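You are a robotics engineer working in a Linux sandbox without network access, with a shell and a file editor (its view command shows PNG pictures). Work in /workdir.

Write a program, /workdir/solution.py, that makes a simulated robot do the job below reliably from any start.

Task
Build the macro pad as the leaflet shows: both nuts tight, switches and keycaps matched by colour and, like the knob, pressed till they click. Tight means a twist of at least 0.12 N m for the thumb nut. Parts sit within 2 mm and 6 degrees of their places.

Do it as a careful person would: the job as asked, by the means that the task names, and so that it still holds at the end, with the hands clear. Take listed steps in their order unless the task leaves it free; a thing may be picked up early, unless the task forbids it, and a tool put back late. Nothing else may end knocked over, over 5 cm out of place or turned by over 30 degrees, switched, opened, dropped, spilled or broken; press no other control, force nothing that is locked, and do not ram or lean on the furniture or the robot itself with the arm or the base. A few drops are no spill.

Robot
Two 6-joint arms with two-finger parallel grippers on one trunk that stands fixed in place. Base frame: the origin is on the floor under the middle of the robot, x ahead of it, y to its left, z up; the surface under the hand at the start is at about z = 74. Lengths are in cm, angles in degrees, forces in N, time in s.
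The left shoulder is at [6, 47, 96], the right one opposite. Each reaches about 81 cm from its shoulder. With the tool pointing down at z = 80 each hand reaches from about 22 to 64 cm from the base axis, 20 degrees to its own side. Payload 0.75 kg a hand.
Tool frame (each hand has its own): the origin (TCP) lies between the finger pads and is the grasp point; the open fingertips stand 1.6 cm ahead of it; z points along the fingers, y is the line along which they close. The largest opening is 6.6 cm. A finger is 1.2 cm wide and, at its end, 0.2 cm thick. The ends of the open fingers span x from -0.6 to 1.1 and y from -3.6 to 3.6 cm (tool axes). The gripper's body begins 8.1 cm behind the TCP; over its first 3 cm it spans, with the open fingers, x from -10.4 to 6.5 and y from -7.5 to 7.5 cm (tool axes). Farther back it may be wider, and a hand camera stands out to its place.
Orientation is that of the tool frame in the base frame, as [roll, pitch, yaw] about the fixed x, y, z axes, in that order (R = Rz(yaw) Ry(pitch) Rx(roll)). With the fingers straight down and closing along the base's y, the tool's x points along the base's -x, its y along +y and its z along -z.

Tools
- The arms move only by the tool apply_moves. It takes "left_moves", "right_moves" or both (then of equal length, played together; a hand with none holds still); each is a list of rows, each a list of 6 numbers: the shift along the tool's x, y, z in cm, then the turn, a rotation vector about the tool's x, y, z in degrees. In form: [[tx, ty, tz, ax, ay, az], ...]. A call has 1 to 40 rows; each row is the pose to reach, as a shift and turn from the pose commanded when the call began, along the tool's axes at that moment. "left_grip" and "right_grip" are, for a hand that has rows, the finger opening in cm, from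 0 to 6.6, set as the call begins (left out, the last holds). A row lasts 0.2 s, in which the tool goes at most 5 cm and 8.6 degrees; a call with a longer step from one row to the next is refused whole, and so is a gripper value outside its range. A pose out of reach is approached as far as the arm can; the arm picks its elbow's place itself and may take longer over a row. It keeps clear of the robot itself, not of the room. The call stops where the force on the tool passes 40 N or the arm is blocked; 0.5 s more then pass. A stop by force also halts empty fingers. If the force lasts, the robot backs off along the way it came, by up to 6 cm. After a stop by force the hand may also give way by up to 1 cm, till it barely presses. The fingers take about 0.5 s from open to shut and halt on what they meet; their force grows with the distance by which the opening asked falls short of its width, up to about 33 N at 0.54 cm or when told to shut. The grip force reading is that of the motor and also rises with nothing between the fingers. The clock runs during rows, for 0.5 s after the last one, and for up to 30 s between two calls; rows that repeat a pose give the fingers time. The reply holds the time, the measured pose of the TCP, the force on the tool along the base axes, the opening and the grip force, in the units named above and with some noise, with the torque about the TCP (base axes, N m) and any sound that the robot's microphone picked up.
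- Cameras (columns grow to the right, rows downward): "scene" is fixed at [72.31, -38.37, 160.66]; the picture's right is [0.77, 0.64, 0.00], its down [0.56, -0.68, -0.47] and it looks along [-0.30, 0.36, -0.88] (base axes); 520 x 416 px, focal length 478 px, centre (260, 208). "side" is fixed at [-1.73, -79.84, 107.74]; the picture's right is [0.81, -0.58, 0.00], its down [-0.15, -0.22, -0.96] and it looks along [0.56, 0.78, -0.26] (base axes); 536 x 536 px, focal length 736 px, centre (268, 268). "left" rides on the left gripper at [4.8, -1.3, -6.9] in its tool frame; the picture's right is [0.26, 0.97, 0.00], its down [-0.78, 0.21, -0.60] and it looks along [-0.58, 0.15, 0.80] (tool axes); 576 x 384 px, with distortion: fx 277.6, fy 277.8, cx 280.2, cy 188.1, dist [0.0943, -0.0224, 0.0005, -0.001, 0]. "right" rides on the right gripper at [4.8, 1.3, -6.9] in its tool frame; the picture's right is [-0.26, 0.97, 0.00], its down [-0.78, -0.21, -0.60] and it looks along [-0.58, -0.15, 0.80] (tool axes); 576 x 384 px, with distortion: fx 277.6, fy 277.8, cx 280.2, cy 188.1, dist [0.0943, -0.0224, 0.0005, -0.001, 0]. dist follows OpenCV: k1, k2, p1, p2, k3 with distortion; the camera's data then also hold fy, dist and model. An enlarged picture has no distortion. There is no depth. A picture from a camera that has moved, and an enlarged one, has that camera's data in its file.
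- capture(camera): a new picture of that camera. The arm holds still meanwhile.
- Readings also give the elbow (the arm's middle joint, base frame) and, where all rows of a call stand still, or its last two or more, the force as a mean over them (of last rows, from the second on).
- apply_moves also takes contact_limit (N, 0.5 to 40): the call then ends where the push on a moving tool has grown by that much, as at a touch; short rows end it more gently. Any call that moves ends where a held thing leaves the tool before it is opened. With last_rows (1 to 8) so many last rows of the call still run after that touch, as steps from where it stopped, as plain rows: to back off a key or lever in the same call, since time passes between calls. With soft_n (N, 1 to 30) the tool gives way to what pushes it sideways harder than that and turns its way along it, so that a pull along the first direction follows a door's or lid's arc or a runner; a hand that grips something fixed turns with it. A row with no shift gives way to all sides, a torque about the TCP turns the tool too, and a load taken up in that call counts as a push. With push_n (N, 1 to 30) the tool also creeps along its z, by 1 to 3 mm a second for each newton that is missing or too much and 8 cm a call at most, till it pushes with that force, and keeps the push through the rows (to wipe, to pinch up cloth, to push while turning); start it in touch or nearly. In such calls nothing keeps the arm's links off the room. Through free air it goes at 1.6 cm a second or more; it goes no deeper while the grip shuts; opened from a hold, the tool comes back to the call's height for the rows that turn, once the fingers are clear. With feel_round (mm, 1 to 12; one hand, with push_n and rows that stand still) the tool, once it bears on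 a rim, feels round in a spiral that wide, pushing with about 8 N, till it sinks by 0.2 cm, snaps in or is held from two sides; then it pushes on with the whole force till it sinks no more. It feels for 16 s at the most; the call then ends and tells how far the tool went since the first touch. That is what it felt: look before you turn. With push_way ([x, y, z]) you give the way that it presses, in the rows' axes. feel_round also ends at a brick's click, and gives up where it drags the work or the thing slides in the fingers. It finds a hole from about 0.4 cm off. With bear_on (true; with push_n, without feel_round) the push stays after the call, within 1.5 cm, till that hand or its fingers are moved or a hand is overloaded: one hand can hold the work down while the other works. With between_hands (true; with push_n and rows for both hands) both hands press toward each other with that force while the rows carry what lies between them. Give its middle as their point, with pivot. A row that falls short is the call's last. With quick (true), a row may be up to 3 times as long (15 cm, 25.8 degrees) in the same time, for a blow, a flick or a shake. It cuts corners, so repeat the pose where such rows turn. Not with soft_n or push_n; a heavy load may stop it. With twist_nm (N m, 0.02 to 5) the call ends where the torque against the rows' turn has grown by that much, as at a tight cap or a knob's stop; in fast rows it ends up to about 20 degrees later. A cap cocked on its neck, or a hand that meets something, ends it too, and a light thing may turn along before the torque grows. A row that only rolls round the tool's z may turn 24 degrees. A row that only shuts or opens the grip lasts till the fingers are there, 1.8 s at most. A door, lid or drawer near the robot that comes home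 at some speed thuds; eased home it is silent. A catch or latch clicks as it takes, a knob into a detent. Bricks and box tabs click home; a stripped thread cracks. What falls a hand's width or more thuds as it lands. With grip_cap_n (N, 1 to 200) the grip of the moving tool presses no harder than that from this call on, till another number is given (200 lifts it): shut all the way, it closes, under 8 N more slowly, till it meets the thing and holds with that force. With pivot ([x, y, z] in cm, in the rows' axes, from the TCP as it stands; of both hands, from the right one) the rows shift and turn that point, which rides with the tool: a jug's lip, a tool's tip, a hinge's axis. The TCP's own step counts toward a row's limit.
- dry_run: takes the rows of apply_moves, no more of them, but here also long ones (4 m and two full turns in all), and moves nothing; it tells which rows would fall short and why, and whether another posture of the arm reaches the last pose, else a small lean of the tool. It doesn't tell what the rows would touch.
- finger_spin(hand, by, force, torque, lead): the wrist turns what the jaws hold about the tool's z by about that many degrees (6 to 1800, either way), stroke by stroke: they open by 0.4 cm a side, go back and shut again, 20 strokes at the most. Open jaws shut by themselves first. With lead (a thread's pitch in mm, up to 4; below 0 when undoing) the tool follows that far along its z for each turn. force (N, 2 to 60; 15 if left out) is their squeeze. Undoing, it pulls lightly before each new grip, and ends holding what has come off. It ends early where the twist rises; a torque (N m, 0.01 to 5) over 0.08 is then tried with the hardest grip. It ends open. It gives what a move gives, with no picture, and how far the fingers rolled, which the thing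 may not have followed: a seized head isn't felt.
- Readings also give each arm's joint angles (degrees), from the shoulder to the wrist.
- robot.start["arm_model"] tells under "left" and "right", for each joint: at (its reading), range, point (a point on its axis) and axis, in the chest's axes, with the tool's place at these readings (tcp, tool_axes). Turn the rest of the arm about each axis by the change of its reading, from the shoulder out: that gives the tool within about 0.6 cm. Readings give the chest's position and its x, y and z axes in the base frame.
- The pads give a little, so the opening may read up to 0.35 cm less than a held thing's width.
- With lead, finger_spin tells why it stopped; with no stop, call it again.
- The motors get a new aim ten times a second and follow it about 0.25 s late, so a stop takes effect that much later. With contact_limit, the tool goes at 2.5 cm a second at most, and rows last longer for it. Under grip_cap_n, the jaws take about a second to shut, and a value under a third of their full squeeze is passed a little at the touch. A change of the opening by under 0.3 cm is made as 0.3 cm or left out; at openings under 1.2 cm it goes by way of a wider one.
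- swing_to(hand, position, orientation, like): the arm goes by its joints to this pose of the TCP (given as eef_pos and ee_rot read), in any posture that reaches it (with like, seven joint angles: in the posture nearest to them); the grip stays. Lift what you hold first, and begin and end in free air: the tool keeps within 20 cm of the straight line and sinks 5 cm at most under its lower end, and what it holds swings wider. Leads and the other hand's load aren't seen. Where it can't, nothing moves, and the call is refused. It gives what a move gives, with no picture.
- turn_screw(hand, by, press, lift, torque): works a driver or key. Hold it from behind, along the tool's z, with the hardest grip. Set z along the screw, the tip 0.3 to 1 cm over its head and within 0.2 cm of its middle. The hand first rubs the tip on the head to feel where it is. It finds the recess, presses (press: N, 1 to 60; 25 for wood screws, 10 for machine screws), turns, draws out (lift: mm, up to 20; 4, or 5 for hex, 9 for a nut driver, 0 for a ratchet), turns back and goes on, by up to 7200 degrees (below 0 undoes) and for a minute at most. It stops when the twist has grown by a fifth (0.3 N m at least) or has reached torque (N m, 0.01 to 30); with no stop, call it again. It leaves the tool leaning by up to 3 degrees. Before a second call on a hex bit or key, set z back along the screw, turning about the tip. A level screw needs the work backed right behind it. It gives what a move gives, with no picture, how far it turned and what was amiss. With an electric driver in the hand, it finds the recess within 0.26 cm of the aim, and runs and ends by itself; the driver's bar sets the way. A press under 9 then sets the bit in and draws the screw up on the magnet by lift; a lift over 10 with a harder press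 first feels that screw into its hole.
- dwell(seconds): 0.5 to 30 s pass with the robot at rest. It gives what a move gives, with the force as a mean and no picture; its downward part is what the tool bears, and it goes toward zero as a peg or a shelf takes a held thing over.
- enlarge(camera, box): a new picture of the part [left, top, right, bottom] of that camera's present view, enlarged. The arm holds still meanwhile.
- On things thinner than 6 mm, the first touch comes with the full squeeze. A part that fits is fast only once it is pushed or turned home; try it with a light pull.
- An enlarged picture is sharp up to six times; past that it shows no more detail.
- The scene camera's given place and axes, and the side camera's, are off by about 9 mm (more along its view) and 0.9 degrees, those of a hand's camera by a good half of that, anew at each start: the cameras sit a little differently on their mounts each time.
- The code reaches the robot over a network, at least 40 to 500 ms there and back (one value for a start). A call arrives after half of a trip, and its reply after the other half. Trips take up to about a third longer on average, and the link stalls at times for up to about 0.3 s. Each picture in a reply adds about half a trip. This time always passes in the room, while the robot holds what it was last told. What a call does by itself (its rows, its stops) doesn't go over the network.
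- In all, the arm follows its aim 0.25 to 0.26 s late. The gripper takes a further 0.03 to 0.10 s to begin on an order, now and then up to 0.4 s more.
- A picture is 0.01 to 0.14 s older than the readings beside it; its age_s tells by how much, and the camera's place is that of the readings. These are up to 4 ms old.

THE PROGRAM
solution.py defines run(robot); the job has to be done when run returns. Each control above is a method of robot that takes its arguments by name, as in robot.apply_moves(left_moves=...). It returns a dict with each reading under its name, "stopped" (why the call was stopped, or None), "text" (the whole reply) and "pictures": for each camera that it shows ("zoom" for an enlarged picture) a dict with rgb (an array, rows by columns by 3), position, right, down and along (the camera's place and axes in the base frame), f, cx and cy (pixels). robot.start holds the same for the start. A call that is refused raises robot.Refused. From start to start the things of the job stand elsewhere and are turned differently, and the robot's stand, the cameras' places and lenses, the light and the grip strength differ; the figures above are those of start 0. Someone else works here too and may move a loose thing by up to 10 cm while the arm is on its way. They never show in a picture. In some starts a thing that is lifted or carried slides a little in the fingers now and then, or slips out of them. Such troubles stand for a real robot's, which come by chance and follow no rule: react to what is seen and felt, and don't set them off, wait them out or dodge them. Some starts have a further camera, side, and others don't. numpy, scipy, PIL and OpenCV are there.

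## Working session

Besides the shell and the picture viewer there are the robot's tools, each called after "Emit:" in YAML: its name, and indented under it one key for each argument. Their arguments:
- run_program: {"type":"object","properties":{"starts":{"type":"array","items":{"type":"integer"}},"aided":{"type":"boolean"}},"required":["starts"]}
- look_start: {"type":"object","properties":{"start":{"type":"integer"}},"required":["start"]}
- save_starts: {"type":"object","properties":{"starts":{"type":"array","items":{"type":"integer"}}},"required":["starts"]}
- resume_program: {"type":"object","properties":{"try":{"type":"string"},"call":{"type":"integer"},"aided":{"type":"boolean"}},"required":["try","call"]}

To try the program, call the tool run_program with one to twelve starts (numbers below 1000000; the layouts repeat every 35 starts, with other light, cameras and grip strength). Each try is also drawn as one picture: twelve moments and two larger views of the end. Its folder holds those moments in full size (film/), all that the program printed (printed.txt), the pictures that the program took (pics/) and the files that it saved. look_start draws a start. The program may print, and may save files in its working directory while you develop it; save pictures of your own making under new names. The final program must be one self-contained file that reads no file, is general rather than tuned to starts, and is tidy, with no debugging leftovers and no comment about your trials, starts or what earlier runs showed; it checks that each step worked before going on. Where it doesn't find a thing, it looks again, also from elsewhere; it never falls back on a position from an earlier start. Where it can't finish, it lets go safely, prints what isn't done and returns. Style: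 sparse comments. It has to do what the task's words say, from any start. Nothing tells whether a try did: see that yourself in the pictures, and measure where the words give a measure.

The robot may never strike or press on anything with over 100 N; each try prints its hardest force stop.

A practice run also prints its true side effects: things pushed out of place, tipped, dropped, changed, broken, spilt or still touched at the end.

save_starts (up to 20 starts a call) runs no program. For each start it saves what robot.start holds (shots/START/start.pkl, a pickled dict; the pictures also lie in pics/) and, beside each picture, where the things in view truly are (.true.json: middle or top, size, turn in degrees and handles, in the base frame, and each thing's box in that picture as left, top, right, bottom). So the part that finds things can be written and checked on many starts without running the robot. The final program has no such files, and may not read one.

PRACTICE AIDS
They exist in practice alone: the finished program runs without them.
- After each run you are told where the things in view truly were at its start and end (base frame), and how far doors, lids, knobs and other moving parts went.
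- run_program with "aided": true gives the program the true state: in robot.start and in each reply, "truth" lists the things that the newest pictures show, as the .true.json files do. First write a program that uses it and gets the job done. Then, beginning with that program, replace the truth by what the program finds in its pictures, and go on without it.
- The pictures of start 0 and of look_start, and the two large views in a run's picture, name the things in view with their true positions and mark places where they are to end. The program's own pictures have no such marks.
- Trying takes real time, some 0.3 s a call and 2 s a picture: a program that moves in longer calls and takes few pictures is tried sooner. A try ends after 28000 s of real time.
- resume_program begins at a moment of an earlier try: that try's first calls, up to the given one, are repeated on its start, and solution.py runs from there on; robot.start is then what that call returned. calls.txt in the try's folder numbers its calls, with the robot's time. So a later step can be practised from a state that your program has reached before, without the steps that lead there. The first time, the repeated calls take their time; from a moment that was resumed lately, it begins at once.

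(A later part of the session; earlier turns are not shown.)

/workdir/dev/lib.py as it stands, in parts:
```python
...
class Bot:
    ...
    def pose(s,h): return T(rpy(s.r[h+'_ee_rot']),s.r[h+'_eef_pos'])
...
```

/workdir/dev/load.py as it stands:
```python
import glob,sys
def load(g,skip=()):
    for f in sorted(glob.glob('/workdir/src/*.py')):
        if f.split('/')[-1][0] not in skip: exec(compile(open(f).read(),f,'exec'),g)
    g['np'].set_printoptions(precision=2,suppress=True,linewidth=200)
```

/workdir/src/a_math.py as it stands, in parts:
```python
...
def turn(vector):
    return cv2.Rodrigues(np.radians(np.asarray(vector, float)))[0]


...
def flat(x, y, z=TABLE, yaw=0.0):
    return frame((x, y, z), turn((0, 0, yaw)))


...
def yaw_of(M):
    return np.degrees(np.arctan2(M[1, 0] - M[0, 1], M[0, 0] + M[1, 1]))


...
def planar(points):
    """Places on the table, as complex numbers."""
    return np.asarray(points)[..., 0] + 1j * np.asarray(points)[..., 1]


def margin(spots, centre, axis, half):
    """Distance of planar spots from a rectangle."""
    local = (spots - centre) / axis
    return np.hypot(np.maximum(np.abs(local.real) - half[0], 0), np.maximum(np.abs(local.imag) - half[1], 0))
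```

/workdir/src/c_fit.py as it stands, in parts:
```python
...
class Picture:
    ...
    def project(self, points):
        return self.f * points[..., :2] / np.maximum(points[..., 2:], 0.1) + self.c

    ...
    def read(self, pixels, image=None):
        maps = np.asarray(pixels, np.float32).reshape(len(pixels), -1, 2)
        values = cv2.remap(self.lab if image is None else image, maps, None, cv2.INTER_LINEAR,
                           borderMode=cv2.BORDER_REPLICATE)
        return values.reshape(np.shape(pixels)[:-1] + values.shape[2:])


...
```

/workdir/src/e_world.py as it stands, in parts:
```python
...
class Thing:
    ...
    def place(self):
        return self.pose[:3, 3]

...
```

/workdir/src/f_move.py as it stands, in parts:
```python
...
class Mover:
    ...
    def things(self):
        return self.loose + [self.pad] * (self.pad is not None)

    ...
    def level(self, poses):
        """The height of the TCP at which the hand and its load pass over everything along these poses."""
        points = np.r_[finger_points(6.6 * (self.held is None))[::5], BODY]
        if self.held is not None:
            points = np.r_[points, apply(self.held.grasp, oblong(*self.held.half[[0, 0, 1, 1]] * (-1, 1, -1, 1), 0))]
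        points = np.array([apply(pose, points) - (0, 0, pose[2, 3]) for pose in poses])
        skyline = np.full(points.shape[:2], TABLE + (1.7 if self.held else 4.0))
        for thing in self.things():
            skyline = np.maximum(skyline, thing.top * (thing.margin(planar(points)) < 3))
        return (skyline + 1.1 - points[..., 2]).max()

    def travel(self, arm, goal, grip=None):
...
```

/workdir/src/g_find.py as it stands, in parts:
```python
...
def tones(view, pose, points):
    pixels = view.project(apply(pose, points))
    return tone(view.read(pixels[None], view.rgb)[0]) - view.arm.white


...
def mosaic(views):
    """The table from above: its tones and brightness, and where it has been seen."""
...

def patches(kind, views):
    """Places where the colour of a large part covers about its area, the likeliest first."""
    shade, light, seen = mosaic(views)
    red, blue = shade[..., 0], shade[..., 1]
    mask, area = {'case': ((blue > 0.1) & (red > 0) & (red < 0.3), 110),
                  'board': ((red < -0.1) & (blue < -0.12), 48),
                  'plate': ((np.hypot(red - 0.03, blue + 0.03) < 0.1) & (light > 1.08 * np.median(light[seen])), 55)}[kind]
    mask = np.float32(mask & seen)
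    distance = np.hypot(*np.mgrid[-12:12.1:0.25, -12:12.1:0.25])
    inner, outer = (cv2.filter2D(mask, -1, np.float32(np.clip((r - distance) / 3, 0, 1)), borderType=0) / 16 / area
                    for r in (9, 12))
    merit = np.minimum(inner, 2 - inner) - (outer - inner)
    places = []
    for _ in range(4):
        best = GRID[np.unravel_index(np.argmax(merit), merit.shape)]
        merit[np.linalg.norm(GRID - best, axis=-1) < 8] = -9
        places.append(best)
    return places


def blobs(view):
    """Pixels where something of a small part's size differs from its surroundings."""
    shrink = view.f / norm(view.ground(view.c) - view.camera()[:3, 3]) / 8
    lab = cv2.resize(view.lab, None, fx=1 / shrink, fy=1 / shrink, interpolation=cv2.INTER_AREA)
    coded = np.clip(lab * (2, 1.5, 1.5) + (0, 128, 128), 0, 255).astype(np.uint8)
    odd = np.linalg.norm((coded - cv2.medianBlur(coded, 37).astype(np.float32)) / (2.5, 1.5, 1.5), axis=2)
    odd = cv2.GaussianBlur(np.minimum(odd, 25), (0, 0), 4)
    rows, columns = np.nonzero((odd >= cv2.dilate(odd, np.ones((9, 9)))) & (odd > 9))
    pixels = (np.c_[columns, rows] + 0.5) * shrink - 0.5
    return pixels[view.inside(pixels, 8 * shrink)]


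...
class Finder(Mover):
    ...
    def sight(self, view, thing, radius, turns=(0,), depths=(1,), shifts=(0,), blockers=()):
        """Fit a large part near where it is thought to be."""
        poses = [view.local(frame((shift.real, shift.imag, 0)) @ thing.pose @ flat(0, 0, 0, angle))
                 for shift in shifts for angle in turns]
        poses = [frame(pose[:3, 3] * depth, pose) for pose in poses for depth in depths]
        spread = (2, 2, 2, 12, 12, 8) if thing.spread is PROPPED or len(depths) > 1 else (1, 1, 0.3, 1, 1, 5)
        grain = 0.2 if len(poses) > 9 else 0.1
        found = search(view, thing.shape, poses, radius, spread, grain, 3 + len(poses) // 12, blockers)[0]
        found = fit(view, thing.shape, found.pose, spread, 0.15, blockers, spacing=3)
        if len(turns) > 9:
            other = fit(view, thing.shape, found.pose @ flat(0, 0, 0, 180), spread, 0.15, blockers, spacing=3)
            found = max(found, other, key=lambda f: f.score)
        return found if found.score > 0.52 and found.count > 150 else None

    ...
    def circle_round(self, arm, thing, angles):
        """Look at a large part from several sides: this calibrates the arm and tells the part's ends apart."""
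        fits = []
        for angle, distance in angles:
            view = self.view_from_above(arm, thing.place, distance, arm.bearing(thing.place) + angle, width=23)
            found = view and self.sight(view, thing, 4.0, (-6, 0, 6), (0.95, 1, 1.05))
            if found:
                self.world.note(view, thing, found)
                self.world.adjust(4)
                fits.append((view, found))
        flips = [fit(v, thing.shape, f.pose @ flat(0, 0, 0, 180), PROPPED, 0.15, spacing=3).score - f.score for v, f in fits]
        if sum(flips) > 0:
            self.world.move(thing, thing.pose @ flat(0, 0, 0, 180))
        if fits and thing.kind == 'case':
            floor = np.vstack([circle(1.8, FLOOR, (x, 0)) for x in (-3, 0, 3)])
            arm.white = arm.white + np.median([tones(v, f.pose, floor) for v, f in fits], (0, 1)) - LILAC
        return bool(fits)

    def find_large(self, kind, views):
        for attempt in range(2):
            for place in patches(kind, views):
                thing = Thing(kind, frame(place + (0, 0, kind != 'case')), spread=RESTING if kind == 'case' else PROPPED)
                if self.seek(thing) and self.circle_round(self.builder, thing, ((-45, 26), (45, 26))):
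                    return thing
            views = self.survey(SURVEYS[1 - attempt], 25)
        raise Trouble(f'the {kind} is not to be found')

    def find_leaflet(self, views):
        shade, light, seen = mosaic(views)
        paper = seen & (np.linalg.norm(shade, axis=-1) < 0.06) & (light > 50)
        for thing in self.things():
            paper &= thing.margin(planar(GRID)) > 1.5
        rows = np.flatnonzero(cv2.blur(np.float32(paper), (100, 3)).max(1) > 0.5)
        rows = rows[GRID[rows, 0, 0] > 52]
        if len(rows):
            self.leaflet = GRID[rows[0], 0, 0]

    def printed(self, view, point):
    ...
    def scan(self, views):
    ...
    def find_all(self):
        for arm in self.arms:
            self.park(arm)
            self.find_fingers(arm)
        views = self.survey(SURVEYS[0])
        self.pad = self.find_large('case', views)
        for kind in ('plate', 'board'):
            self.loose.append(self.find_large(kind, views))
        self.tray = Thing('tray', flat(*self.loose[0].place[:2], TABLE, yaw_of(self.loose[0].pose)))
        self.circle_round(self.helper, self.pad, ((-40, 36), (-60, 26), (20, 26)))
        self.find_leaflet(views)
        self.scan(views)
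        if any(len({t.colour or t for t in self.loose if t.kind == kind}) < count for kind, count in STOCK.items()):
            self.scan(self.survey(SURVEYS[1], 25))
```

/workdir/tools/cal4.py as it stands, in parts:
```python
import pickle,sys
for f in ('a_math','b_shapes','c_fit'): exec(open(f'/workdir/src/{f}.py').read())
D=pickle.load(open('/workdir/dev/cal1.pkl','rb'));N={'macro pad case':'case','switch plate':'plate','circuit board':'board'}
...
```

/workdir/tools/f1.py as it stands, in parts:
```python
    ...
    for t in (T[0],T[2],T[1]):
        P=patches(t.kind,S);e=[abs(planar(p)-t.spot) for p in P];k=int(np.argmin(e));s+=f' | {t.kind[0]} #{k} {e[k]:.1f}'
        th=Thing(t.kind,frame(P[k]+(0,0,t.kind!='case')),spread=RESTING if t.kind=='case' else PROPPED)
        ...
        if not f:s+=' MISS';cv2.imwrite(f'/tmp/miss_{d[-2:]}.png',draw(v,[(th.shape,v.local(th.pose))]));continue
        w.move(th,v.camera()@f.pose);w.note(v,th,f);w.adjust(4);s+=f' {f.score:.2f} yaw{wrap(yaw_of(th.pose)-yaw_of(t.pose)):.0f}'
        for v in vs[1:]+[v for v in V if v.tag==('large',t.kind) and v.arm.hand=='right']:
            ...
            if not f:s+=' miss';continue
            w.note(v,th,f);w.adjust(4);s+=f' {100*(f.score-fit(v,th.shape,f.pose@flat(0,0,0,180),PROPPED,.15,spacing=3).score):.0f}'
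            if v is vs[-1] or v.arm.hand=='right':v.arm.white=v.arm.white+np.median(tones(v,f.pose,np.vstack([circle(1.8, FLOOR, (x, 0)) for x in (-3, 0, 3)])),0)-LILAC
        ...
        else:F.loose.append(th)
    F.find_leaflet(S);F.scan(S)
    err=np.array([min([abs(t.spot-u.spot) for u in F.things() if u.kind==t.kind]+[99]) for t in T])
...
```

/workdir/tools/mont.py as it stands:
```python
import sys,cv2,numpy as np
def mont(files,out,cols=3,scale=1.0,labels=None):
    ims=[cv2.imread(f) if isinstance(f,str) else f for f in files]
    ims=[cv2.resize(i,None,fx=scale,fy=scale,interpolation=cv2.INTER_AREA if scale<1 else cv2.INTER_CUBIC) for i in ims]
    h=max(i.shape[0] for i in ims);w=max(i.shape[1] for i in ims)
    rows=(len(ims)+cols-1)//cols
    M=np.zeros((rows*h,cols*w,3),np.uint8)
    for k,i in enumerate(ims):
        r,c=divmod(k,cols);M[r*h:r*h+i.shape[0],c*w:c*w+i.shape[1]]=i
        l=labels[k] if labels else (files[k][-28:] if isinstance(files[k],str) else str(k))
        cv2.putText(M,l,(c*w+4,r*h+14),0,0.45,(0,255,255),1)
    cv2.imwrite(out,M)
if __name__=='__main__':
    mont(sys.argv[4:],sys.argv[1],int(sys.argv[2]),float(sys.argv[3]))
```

View /workdir/view/m.png

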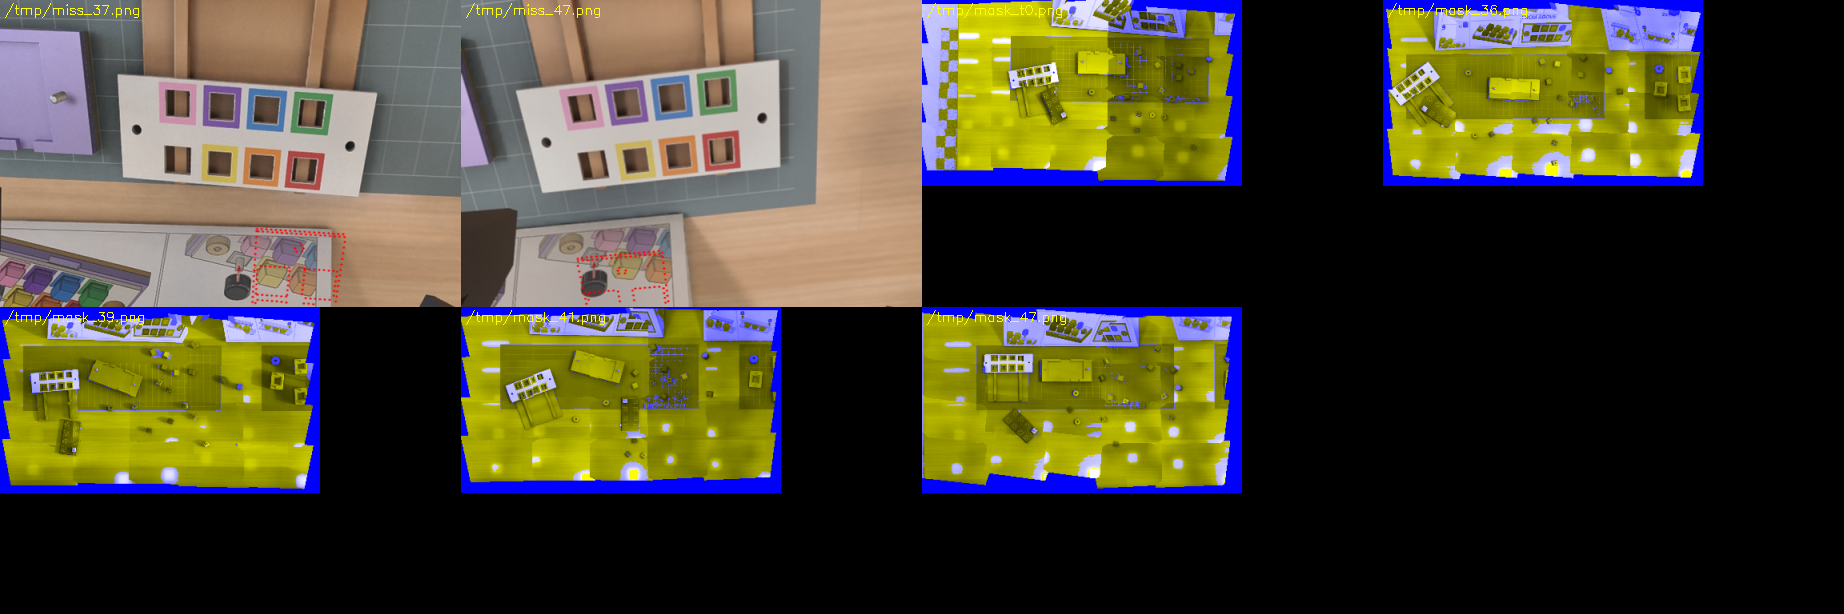

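```bash
cd /workdir; cat > tools/sub.py <<'E'
def sub(f,a,b):
    f={'a':'a_math','b':'b_shapes','c':'c_fit','d':'d_arm','e':'e_world','f':'f_move','g':'g_find','h':'h_handle','i':'i_build'}.get(f,f)
    f=f if '.' in f else f'/workdir/src/{f}.py'
    s=open(f).read();assert s.count(a)==1,(f,a[:60],s.count(a));open(f,'w').write(s.replace(a,b))
def swap(f,start,end,new):
    f={'a':'a_math','b':'b_shapes','c':'c_fit','d':'d_arm','e':'e_world','f':'f_move','g':'g_find','h':'h_handle','i':'i_build'}.get(f,f)
    f=f if '.' in f else f'/workdir/src/{f}.py'
    s=open(f).read();assert s.count(start)==1,(f,start,s.count(start));a=s.index(start);b=s.index(end,a+1) if end else len(s);open(f,'w').write(s[:a]+new+s[b:])
E
PYTHONPATH=tools python - <<'E'
from sub import *
swap('g','def patches(','    distance = np.hypot','''def patches(kind, views, limit):
    """Places where the colour of a large part covers about its area, the likeliest first."""
    shade, light, seen = mosaic(views)
    red, blue = shade[..., 0], shade[..., 1]
    framed = cv2.dilate(np.uint8((red < -0.15) & (blue > 0.15)), np.ones((65, 65))) > 0
    mask, area = {'case': ((blue > 0.1) & (red > 0) & (red < 0.3), 110),
                  'board': ((red < -0.1) & (blue < -0.12), 48),
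                  'plate': ((np.hypot(red, blue) < 0.08) & (light > 0.9 * np.median(light[seen])) & framed, 45)}[kind]
    mask = np.float32(mask & seen & (GRID[..., 0] < limit))
''')
sub('g',"for place in patches(kind, views):","for place in patches(kind, views, 66 if kind == 'case' else self.leaflet - 1.5):")
sub('g',"""        for thing in self.things():
            paper &= thing.margin(planar(GRID)) > 1.5
        rows = np.flatnonzero(cv2.blur(np.float32(paper), (100, 3)).max(1) > 0.5)
""","""        rows = np.flatnonzero(cv2.blur(np.float32(paper), (120, 3), borderType=0).max(1) > 0.6)
""")
sub('g',"""        if len(rows):
            self.leaflet = GRID[rows[0], 0, 0]
""","""        self.leaflet = GRID[rows[0], 0, 0] if len(rows) else 62.0
""")
sub('g',"""        flips = [fit(v, thing.shape, f.pose @ flat(0, 0, 0, 180), PROPPED, 0.15, spacing=3).score - f.score for v, f in fits]
        if sum(flips) > 0:""","""        if sum(end_for_end(view, thing.shape, found.pose) for view, found in fits) > 0:""")
sub('g',"""        if len(turns) > 9:
            other = fit(view, thing.shape, found.pose @ flat(0, 0, 0, 180), spread, 0.15, blockers, spacing=3)
            found = max(found, other, key=lambda f: f.score)
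""","""        if len(turns) > 9 and end_for_end(view, thing.shape, found.pose) > 0:
            found = fit(view, thing.shape, found.pose @ flat(0, 0, 0, 180), spread, 0.15, blockers, spacing=3)
""")
sub('g',"def blobs(view):",'''def end_for_end(view, shape, pose):
    """How much better a part fits when turned by half a turn."""
    this, other = (fit(view, shape, pose @ flat(0, 0, 0, angle), [0.001] * 6, 0.05, spacing=1.5).score for angle in (0, 180))
    return other - this


def blobs(view):''')
swap('g',"        self.pad = self.find_large('case', views)","        self.scan(views)","""        self.pad = self.find_large('case', views)
        self.circle_round(self.helper, self.pad, ((-40, 36), (-60, 26), (20, 26)))
        self.find_leaflet(views)
        self.loose = [self.find_large(kind, views) for kind in ('plate', 'board')]
        self.tray = Thing('tray', flat(*self.loose[0].place[:2], TABLE, yaw_of(self.loose[0].pose)))
""")
sub('tools/f1.py',"P=patches(t.kind,S);","\n        if t.kind=='plate':F.find_leaflet(S)\n        P=patches(t.kind,S,66 if t.kind=='case' else F.leaflet-1.5);")
sub('tools/f1.py',"{100*(f.score-fit(v,th.shape,f.pose@flat(0,0,0,180),PROPPED,.15,spacing=3).score):.0f}","{-100*end_for_end(v,th.shape,f.pose):.0f}")
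sub('tools/f1.py',"yaw_of(t.pose)):.0f}'","yaw_of(t.pose)):.0f} ({-100*end_for_end(v,th.shape,f.pose):.0f})'")
sub('tools/f1.py',"F.find_leaflet(S);F.scan(S)","F.scan(S)")
open('tools/f1.py','a').write("""
    if d.endswith('start0'):
        for a,q,t,P,_ in w.sightings:
            if t is not None and t.colour=='pink' and t.kind=='switch':
                v=[v for v in S if v.q is q][0];x=tones(v,P,PAINTED['switch']);print(t.place,np.median(x,0),x[np.argsort(-x[:,1])[:20:3]].ravel());cv2.imwrite(f'/tmp/c_{t.place[1]:.0f}.png',cv2.resize(cv2.getRectSubPix(v.rgb,(60,60),tuple(v.project(P[:3,3])))[...,::-1],None,fx=4,fy=4))
""")
E
export OMP_NUM_THREADS=1 OPENBLAS_NUM_THREADS=1; (python tools/f1.py 0 & python tools/f1.py 1; wait); python tools/mont.py view/m.png 4 1 /tmp/c_*.png
```

```text
_start3 | c #0 0.4 0.71 yaw3 (2) 5 3 2 2 3 | p #0 0.3 0.94 yaw0 (10) | b #0 2.8 0.87 yaw1 (7) | leaf 63.0 [(7, 7), (7, 7), (3, 1), (1, 1)]) err 0.29 0.37 5s
   false nut [ 66.6  -37.86  74.  ] 0.5807768992740108
start37 | c #0 0.6 0.67 yaw-1 (2) 5 3 2 2 3 | p #0 0.3 0.95 yaw1 (10) | b #0 1.9 0.85 yaw1 (8) | leaf 59.0 [(7, 7), (7, 7), (2, 1), (1, 1)]) err 0.36 0.55 4s
start40 | c #0 2.0 0.79 yaw-2 (3) 5 3 2 3 3 | p #0 0.7 0.96 yaw1 (12) | b #0 2.1 0.88 yaw1 (5) | leaf 60.25 [(7, 7), (7, 7), (2, 1), (1, 1)]) err 0.63 1.14 4s
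start42 | c #0 1.8 0.79 yaw3 (2) 4 2 1 1 2 | p #0 0.9 0.95 yaw1 (11) | b #0 0.4 0.88 yaw1 (10) | leaf 63.5 [(7, 7), (7, 7), (2, 1), (1, 1)]) err 0.25 0.39 4s
start44 | c #0 1.2 0.76 yaw-3 (3) 5 3 1 1 3 | p #0 0.6 0.94 yaw-1 (10) | b #0 3.7 0.88 yaw-1 (8) | leaf 58.0 [(7, 7), (7, 7), (2, 1), (1, 1)]) err 0.23 0.29 4s
start46 | c #0 0.5 0.75 yaw3 (2) 2 2 3 4 3 | p #0 1.3 0.95 yaw2 (11) | b #0 0.9 0.86 yaw2 (4) | leaf 62.5 [(7, 7), (7, 7), (2, 1), (1, 1)]) err 0.82 0.97 4s
start48 | c #0 1.0 0.66 yaw1 (2) 5 3 2 2 3 | p #0 0.4 0.94 yaw0 (11) | b #0 3.5 0.91 yaw1 (7) | leaf 64.75 [(7, 7), (7, 7), (2, 1), (1, 1)]) err 0.19 0.31 5s
_start0 | c #0 1.1 0.77 yaw-2 (2) 5 3 2 2 3 | p #0 0.9 0.98 yaw-0 (12) | b #0 0.8 0.79 yaw1 (10) | leaf 62.0 [(7, 6), (7, 7), (2, 1), (1, 1)]) err 0.29 0.51 5s
[ 37.12 -19.94  74.  ] [0.32 0.09] [0.41 0.17 0.41 0.16 0.39 0.15 0.4  0.14 0.44 0.14 0.43 0.13 0.43 0.12]
[ 37.12 -19.94  74.  ] [0.32 0.16] [0.39 0.18 0.32 0.17 0.31 0.17 0.31 0.17 0.32 0.17 0.37 0.17 0.3  0.17]
[ 38.18 -11.83  74.  ] [0.17 0.2 ] [0.4  0.62 0.4  0.58 0.38 0.57 0.37 0.54 0.37 0.46 0.39 0.42 0.33 0.4 ]
start36 | c #0 1.1 0.80 yaw2 (3) 4 2 2 2 3 | p #0 0.7 0.96 yaw1 (11) | b #0 0.7 0.89 yaw1 (7) | leaf 58.25 [(7, 7), (7, 7), (2, 1), (1, 1)]) err 0.31 0.51 5s
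start39 | c #0 1.2 0.64 yaw-1 (2) 3 3 2 2 2 | p #0 0.5 0.94 yaw-1 (9) | b #0 2.3 0.90 yaw-0 (9) | leaf 63.25 [(7, 7), (7, 7), (2, 1), (1, 1)]) err 0.60 0.75 5s
start41 | c #0 1.3 0.72 yaw-2 (3) 3 2 2 2 3 | p #0 0.1 0.97 yaw0 (12) | b #0 1.1 0.86 yaw1 (8) | leaf 65.25 [(7, 7), (7, 7), (2, 1), (1, 1)]) err 0.12 0.23 5s
start43 | c #0 2.7 0.71 yaw-3 (2) 5 3 2 1 2 | p #0 1.0 0.93 yaw-1 (9) | b #0 4.0 0.85 yaw-0 (5) | leaf 58.0 [(7, 7), (7, 7), (1, 1), (1, 1)]) err 0.36 17.79 5s
start45 | c #0 2.0 0.78 yaw-1 (3) 5 3 2 2 3 | p #0 1.1 0.94 yaw-0 (10) | b #0 1.4 0.82 yaw0 (8) | leaf 59.5 [(7, 7), (7, 7), (2, 1), (1, 1)]) err 0.54 0.68 5s
start47 | c #0 2.9 0.65 yaw4 (3) 4 3 2 2 3 | p #0 0.8 0.94 yaw1 (10) | b #0 2.1 0.87 yaw1 (8) | leaf 60.75 [(7, 7), (7, 7), (2, 1), (1, 1)]) err 0.56 0.69 4s
```

View /workdir/view/m.png

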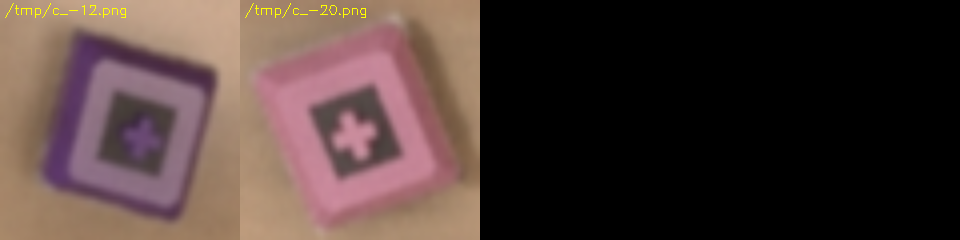

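```bash
cd /workdir; ls -la src dev tools; wc -l src/*.py
```

```text
dev:
total 244
drwxr-xr-x  3 agent agent   4096 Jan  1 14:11 .
drwxr-xr-x 10 agent agent   4096 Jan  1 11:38 ..
drwxr-xr-x  2 agent agent   4096 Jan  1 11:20 __pycache__
-rw-r--r--  1 agent agent 196280 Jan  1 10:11 cal1.pkl
-rw-r--r--  1 agent agent   5604 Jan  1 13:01 exp.py
-rw-r--r--  1 agent agent   4342 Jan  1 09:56 geo1.pkl
-rw-r--r--  1 agent agent    711 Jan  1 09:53 kin.py
-rw-r--r--  1 agent agent   2495 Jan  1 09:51 lib.py
-rw-r--r--  1 agent agent    245 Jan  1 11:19 load.py
-rw-r--r--  1 agent agent   2037 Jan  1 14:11 replay.py
-rw-r--r--  1 agent agent   2447 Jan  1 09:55 shapecls.py
-rw-r--r--  1 agent agent   1354 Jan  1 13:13 survey_rec.py

src:
total 76
drwxr-xr-x  2 agent agent  4096 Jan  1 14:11 .
drwxr-xr-x 10 agent agent  4096 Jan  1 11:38 ..
-rw-r--r--  1 agent agent  1838 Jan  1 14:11 a_math.py
-rw-r--r--  1 agent agent  7427 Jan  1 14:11 b_shapes.py
-rw-r--r--  1 agent agent  8679 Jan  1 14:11 c_fit.py
-rw-r--r--  1 agent agent  9333 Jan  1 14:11 d_arm.py
-rw-r--r--  1 agent agent  6143 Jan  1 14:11 e_world.py
-rw-r--r--  1 agent agent  4930 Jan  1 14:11 f_move.py
-rw-r--r--  1 agent agent 12314 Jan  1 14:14 g_find.py

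tools:
total 96
drwxr-xr-x  2 agent agent 4096 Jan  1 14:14 .
drwxr-xr-x 10 agent agent 4096 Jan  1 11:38 ..
-rw-r--r--  1 agent agent 1725 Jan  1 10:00 cal1.py
-rw-r--r--  1 agent agent 1956 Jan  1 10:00 cal2.py
-rw-r--r--  1 agent agent 1392 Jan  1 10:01 cal3.py
-rw-r--r--  1 agent agent  915 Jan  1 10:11 cal4.py
-rw-r--r--  1 agent agent  628 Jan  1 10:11 cal5.py
-rw-r--r--  1 agent agent 2325 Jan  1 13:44 col1.py
-rw-r--r--  1 agent agent 2843 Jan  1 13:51 col2.py
-rw-r--r--  1 agent agent 2542 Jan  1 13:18 det1.py
-rw-r--r--  1 agent agent 1105 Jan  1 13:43 det2.py
-rw-r--r--  1 agent agent 2756 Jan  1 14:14 f1.py
-rw-r--r--  1 agent agent  757 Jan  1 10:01 fr1.py
-rw-r--r--  1 agent agent  941 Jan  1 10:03 fr2.py
-rw-r--r--  1 agent agent 2634 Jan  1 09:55 geo.py
-rw-r--r--  1 agent agent 2709 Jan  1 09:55 geo1.py
-rw-r--r--  1 agent agent 2165 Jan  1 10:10 geo2.py
-rw-r--r--  1 agent agent 2337 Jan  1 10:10 geo3.py
-rw-r--r--  1 agent agent  780 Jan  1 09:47 mont.py
-rw-r--r--  1 agent agent  560 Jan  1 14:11 mos.py
-rw-r--r--  1 agent agent 1587 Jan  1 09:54 rect.py
-rw-r--r--  1 agent agent  674 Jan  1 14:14 sub.py
-rw-r--r--  1 agent agent  365 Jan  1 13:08 sv.py
-rw-r--r--  1 agent agent  463 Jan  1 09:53 t1.py
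   87 src/a_math.py
  157 src/b_shapes.py
  165 src/c_fit.py
  200 src/d_arm.py
  135 src/e_world.py
  100 src/f_move.py
  225 src/g_find.py
 1069 total
```

```bash
cd /workdir; cat src/a_math.py src/b_shapes.py
```

```text
import copy

import cv2
import numpy as np
from scipy.spatial import ConvexHull
from scipy.spatial.transform import Rotation

TABLE = 74.0
UP = np.array([0.0, 0.0, 1.0])


# ---------------------------------------------------------------- geometry

def turn(vector):
    return cv2.Rodrigues(np.radians(np.asarray(vector, float)))[0]


def turn_of(R):
    return np.degrees(Rotation.from_matrix(R[:3, :3]).as_rotvec())


def frame(p=(0, 0, 0), R=None):
    M = np.eye(4)
    M[:3, 3] = p
    if R is not None:
        M[:3, :3] = R[:3, :3]
    return M


def flat(x, y, z=TABLE, yaw=0.0):
    return frame((x, y, z), turn((0, 0, yaw)))


def lifted(M, height):
    return frame((0, 0, height)) @ M


def inv(M):
    return frame(-M[:3, :3].T @ M[:3, 3], M[:3, :3].T)


def apply(M, points):
    return np.asarray(points, float) @ M[:3, :3].T + M[:3, 3]


def step(six):
    return frame(six[:3], turn(six[3:]))


def gap(A, B):
    """Shift and turn from A to B, in A's axes."""
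    D = inv(A) @ B
    return np.r_[D[:3, 3], turn_of(D)]


def yaw_of(M):
    return np.degrees(np.arctan2(M[1, 0] - M[0, 1], M[0, 0] + M[1, 1]))


def tilt_of(M):
    return np.degrees(np.arccos(np.clip(M[2, 2], -1, 1)))


def wrap(angle, period=360.0):
    return (angle + period / 2) % period - period / 2


def norm(v):
    return float(np.linalg.norm(v))


def unit(v):
    v = np.asarray(v, float)
    return v / (np.linalg.norm(v, axis=-1, keepdims=True) + 1e-12)




def planar(points):
    """Places on the table, as complex numbers."""
    return np.asarray(points)[..., 0] + 1j * np.asarray(points)[..., 1]


def margin(spots, centre, axis, half):
    """Distance of planar spots from a rectangle."""
    local = (spots - centre) / axis
    return np.hypot(np.maximum(np.abs(local.real) - half[0], 0), np.maximum(np.abs(local.imag) - half[1], 0))
# ---------------------------------------------------------------- shapes of the parts

class Shape:
    """Edges with the normals of their two faces, and convex solids that hide what is behind."""

    def __init__(self):
        self.edges, self.solids, self.arrays = [], [], None
        self.points = np.zeros((0, 3))

    def table(self):
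        if self.arrays is None:
            self.arrays = [np.array(column) for column in zip(*self.edges)]
        return self.arrays

    def line(self, a, b, n1=UP, n2=UP, sharp=True):
        self.edges.append((np.array(a, float), np.array(b, float), n1, n2, sharp))

    def paint(self, ring):
        for a, b in zip(ring, np.roll(ring, -1, 0)):
            self.line(a, b)
        return self

    def solid(self, *rings):
        planes = ConvexHull(np.vstack(rings)).equations
        self.solids.append(np.unique(planes.round(5), axis=0))
        self.points = np.vstack([self.points, *rings])
        return self

    def body(self, *rings, convex=True, foot=True):
        """A body through rings that run anticlockwise, from the bottom up."""
        sides = [unit(np.cross(np.roll(lo + hi, -1, 0) - lo - hi, hi - lo)) for lo, hi in zip(rings, rings[1:])]
        faces = [np.tile(-UP, (len(rings[0]), 1)), *sides, np.tile(UP, (len(rings[0]), 1))]
        for k, ring in enumerate(rings):
            for i, (a, b) in enumerate(zip(ring, np.roll(ring, -1, 0))):
                if k or foot:
                    self.line(a, b, faces[k][i], faces[k + 1][i], faces[k][i] @ faces[k + 1][i] < 0.95)
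                if k < len(sides):
                    self.line(a, rings[k + 1][i], sides[k][i - 1], sides[k][i], sides[k][i - 1] @ sides[k][i] < 0.8)
        return self.solid(*rings) if convex else self

    def joined(self, other, pose, own=True, new=True):
        """Both shapes as one, with the edges of this one, of the new one, or both."""
        shape, R = Shape(), pose[:3, :3]
        edges = [(apply(pose, a), apply(pose, b), R @ n1, R @ n2, sharp) for a, b, n1, n2, sharp in other.edges]
        shape.edges = self.edges * own + edges * new
        shape.solids = self.solids + [planes @ inv(pose) for planes in other.solids]
        shape.points = np.vstack([self.points, apply(pose, other.points)])
        return shape

    def distance(self, points):
        return np.min([(points @ planes[:, :3].T + planes[:, 3]).max(-1) for planes in self.solids], 0)


def polygon(corners, z):
    return np.array([(x, y, z) for x, y in corners], float)


def oblong(x0, x1, y0, y1, z):
    return polygon([(x0, y0), (x1, y0), (x1, y1), (x0, y1)], z)


def square(half, z, at=(0, 0), cut=0.0):
    h, c = half, half - cut
    corners = [(-c, -h), (c, -h), (h, -c), (h, c), (c, h), (-c, h), (-h, c), (-h, -c)]
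    return polygon(corners if cut else corners[::2], z) + (*at, 0)


def circle(radius, z, at=(0, 0), sides=24):
    angles = np.linspace(0, 2 * np.pi, sides, endpoint=False)
    return polygon(zip(at[0] + radius * np.cos(angles), at[1] + radius * np.sin(angles)), z)


SEATS = {'red': (-3.9, 1.6), 'orange': (-1.3, 1.6), 'yellow': (1.3, 1.6), 'green': (-3.9, -1.6),
         'blue': (-1.3, -1.6), 'purple': (1.3, -1.6), 'pink': (3.9, -1.6)}
ENCODER, STUDS = (3.9, 1.6), ((-6.4, 0.0), (6.4, 0.0))
FLOOR, RIM, DECK, STUD_TOP = 1.2, 1.8, 2.3, 3.3
PAD_X, TIP_Z = 0.36, 1.665


def case_shape():
    long, wide, x, y, notch, usb = 7.8, 3.3, 5.36, 2.66, 1.51, (-4.07, -2.95)
    shape = Shape().body(oblong(-long, long, -wide, wide, 0.2), oblong(-long, long, -wide, wide, 0.79))
    shape.solid(oblong(-long, long, -wide, wide, 0.2), oblong(-long, long, -wide, wide, FLOOR))
    for wall in ([(-long, -wide), (-notch, -wide), (-notch, -y), (-x, -y), (-x, y), (usb[0], y), (usb[0], wide), (-long, wide)],
                 [(usb[1], y), (-notch, y), (-notch, wide), (usb[1], wide)],
                 [(long, wide), (notch, wide), (notch, y), (x, y), (x, -y), (notch, -y), (notch, -wide), (long, -wide)]):
        shape.body(polygon(wall, FLOOR), polygon(wall, RIM), convex=False)
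    for block in ((-long, -x, -wide, wide), (x, long, -wide, wide), (-long, -notch, -wide, -y), (notch, long, -wide, -y),
                  (notch, long, y, wide), (usb[1], -notch, y, wide), (-long, usb[0], y, wide)):
        shape.solid(oblong(*block, 0.2), oblong(*block, RIM))
    for x0, x1, side in ((-notch, notch, wide), (-notch, notch, -wide), (*usb, wide)):
        shape.line((x0, side, FLOOR), (x1, side, FLOOR))
    for at in STUDS:
        shape.body(circle(0.25, RIM, at, 12), circle(0.25, 3.18, at, 12), circle(0.15, STUD_TOP, at, 12))
    return shape


def encoder_shape():
    shape = Shape().body(square(0.66, 0.5, ENCODER), square(0.66, 1.17, ENCODER))
    return shape.body(circle(0.3, 1.17, ENCODER, 16), circle(0.3, 2.45, ENCODER, 16), circle(0.22, 2.57, ENCODER, 16))


def board_shape():
    shape = encoder_shape().body(oblong(-5.3, 5.3, -2.6, 2.6, 0.03), oblong(-5.3, 5.3, -2.6, 2.6, 0.5))
    for x, y in SEATS.values():
        for dx, dy in ((0.4, 0), (0, 0.4), (-0.4, 0), (0, -0.4)):
            shape.paint(circle(0.135, 0.5, (x + dx, y + dy), 8))
    return shape.body(oblong(-3.94, -3.12, 2.6, 3.06, 0.06), oblong(-3.94, -3.12, 2.6, 3.06, 0.28))


def plate_shape():
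    shape = Shape().body(oblong(-7.4, 7.4, -2.9, 2.9, 0.015), oblong(-7.4, 7.4, -2.9, 2.9, 0.5))
    for at in SEATS.values():
        shape.paint(square(1.09, 0.5, at))
    for at in STUDS:
        shape.paint(circle(0.288, 0.5, at, 12))
    return shape.paint(square(0.82, 0.5, ENCODER))


def switch_shape():
    shape = Shape().body(square(0.695, 0.08), square(0.695, 0.47)).body(square(0.78, 0.47), square(0.78, 0.59))
    shape.body(square(0.757, 0.59, cut=0.085), square(0.757, 0.85, cut=0.085), square(0.59, 1.15, cut=0.085))
    a, t = 0.2, 0.065
    cross = [(a, -t), (a, t), (t, t), (t, a), (-t, a), (-t, t), (-a, t), (-a, -t), (-t, -t), (-t, -a), (t, -a), (t, -t)]
    shape.body(polygon(cross, 1.15), polygon(cross, 1.5), convex=False, foot=False)
    shape.solid(oblong(-a, a, -t, t, 1.15), oblong(-a, a, -t, t, 1.5)).solid(oblong(-t, t, -a, a, 1.15), oblong(-t, t, -a, a, 1.5))
    return shape.paint(square(0.341, 1.155))


def cap_shape():
    return Shape().body(square(0.9, 0.04, cut=0.077), square(0.9, 0.47, cut=0.077), square(0.707, 1.15, cut=0.072))


def nut_shape():
    shape = Shape().body(circle(0.89, 0.05), circle(0.89, 0.925), circle(0.844, 1.0))
    return shape.paint(circle(0.289, 1.0, sides=12))


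def knob_shape():
    shape = Shape().body(circle(0.96, 0.06), circle(0.96, 1.39))
    return shape.body(circle(0.937, 1.39), circle(0.937, 1.59), circle(0.86, 1.68), foot=False)


def finger_shape(opening, extra=0.0):
    shape, grow = Shape(), np.array([-extra, extra])
    for side in (1, -1):
        root, tip = (sorted(side * (opening / 2 + grow + y)) for y in ((0.551, 2.781), (-0.004, 0.175)))
        shape.body(oblong(*grow + (-2.158, 1.997), *root, -4.1), oblong(*grow + (-0.132, 0.862), *tip, TIP_Z + extra))
    shape.edges = [(*edge[:4], False) for edge in shape.edges if max(edge[0][2], edge[1][2]) > 0]
    return shape


SHAPES = {'case': case_shape(), 'board': board_shape(), 'plate': plate_shape(), 'switch': switch_shape(),
          'cap': cap_shape(), 'nut': nut_shape(), 'knob': knob_shape(), 'encoder': encoder_shape(),
          'tray': Shape().solid(oblong(-6.5, 6.5, -12.2, 12.2, 0), oblong(-6.5, 6.5, -12.2, 12.2, 1.3))}
```

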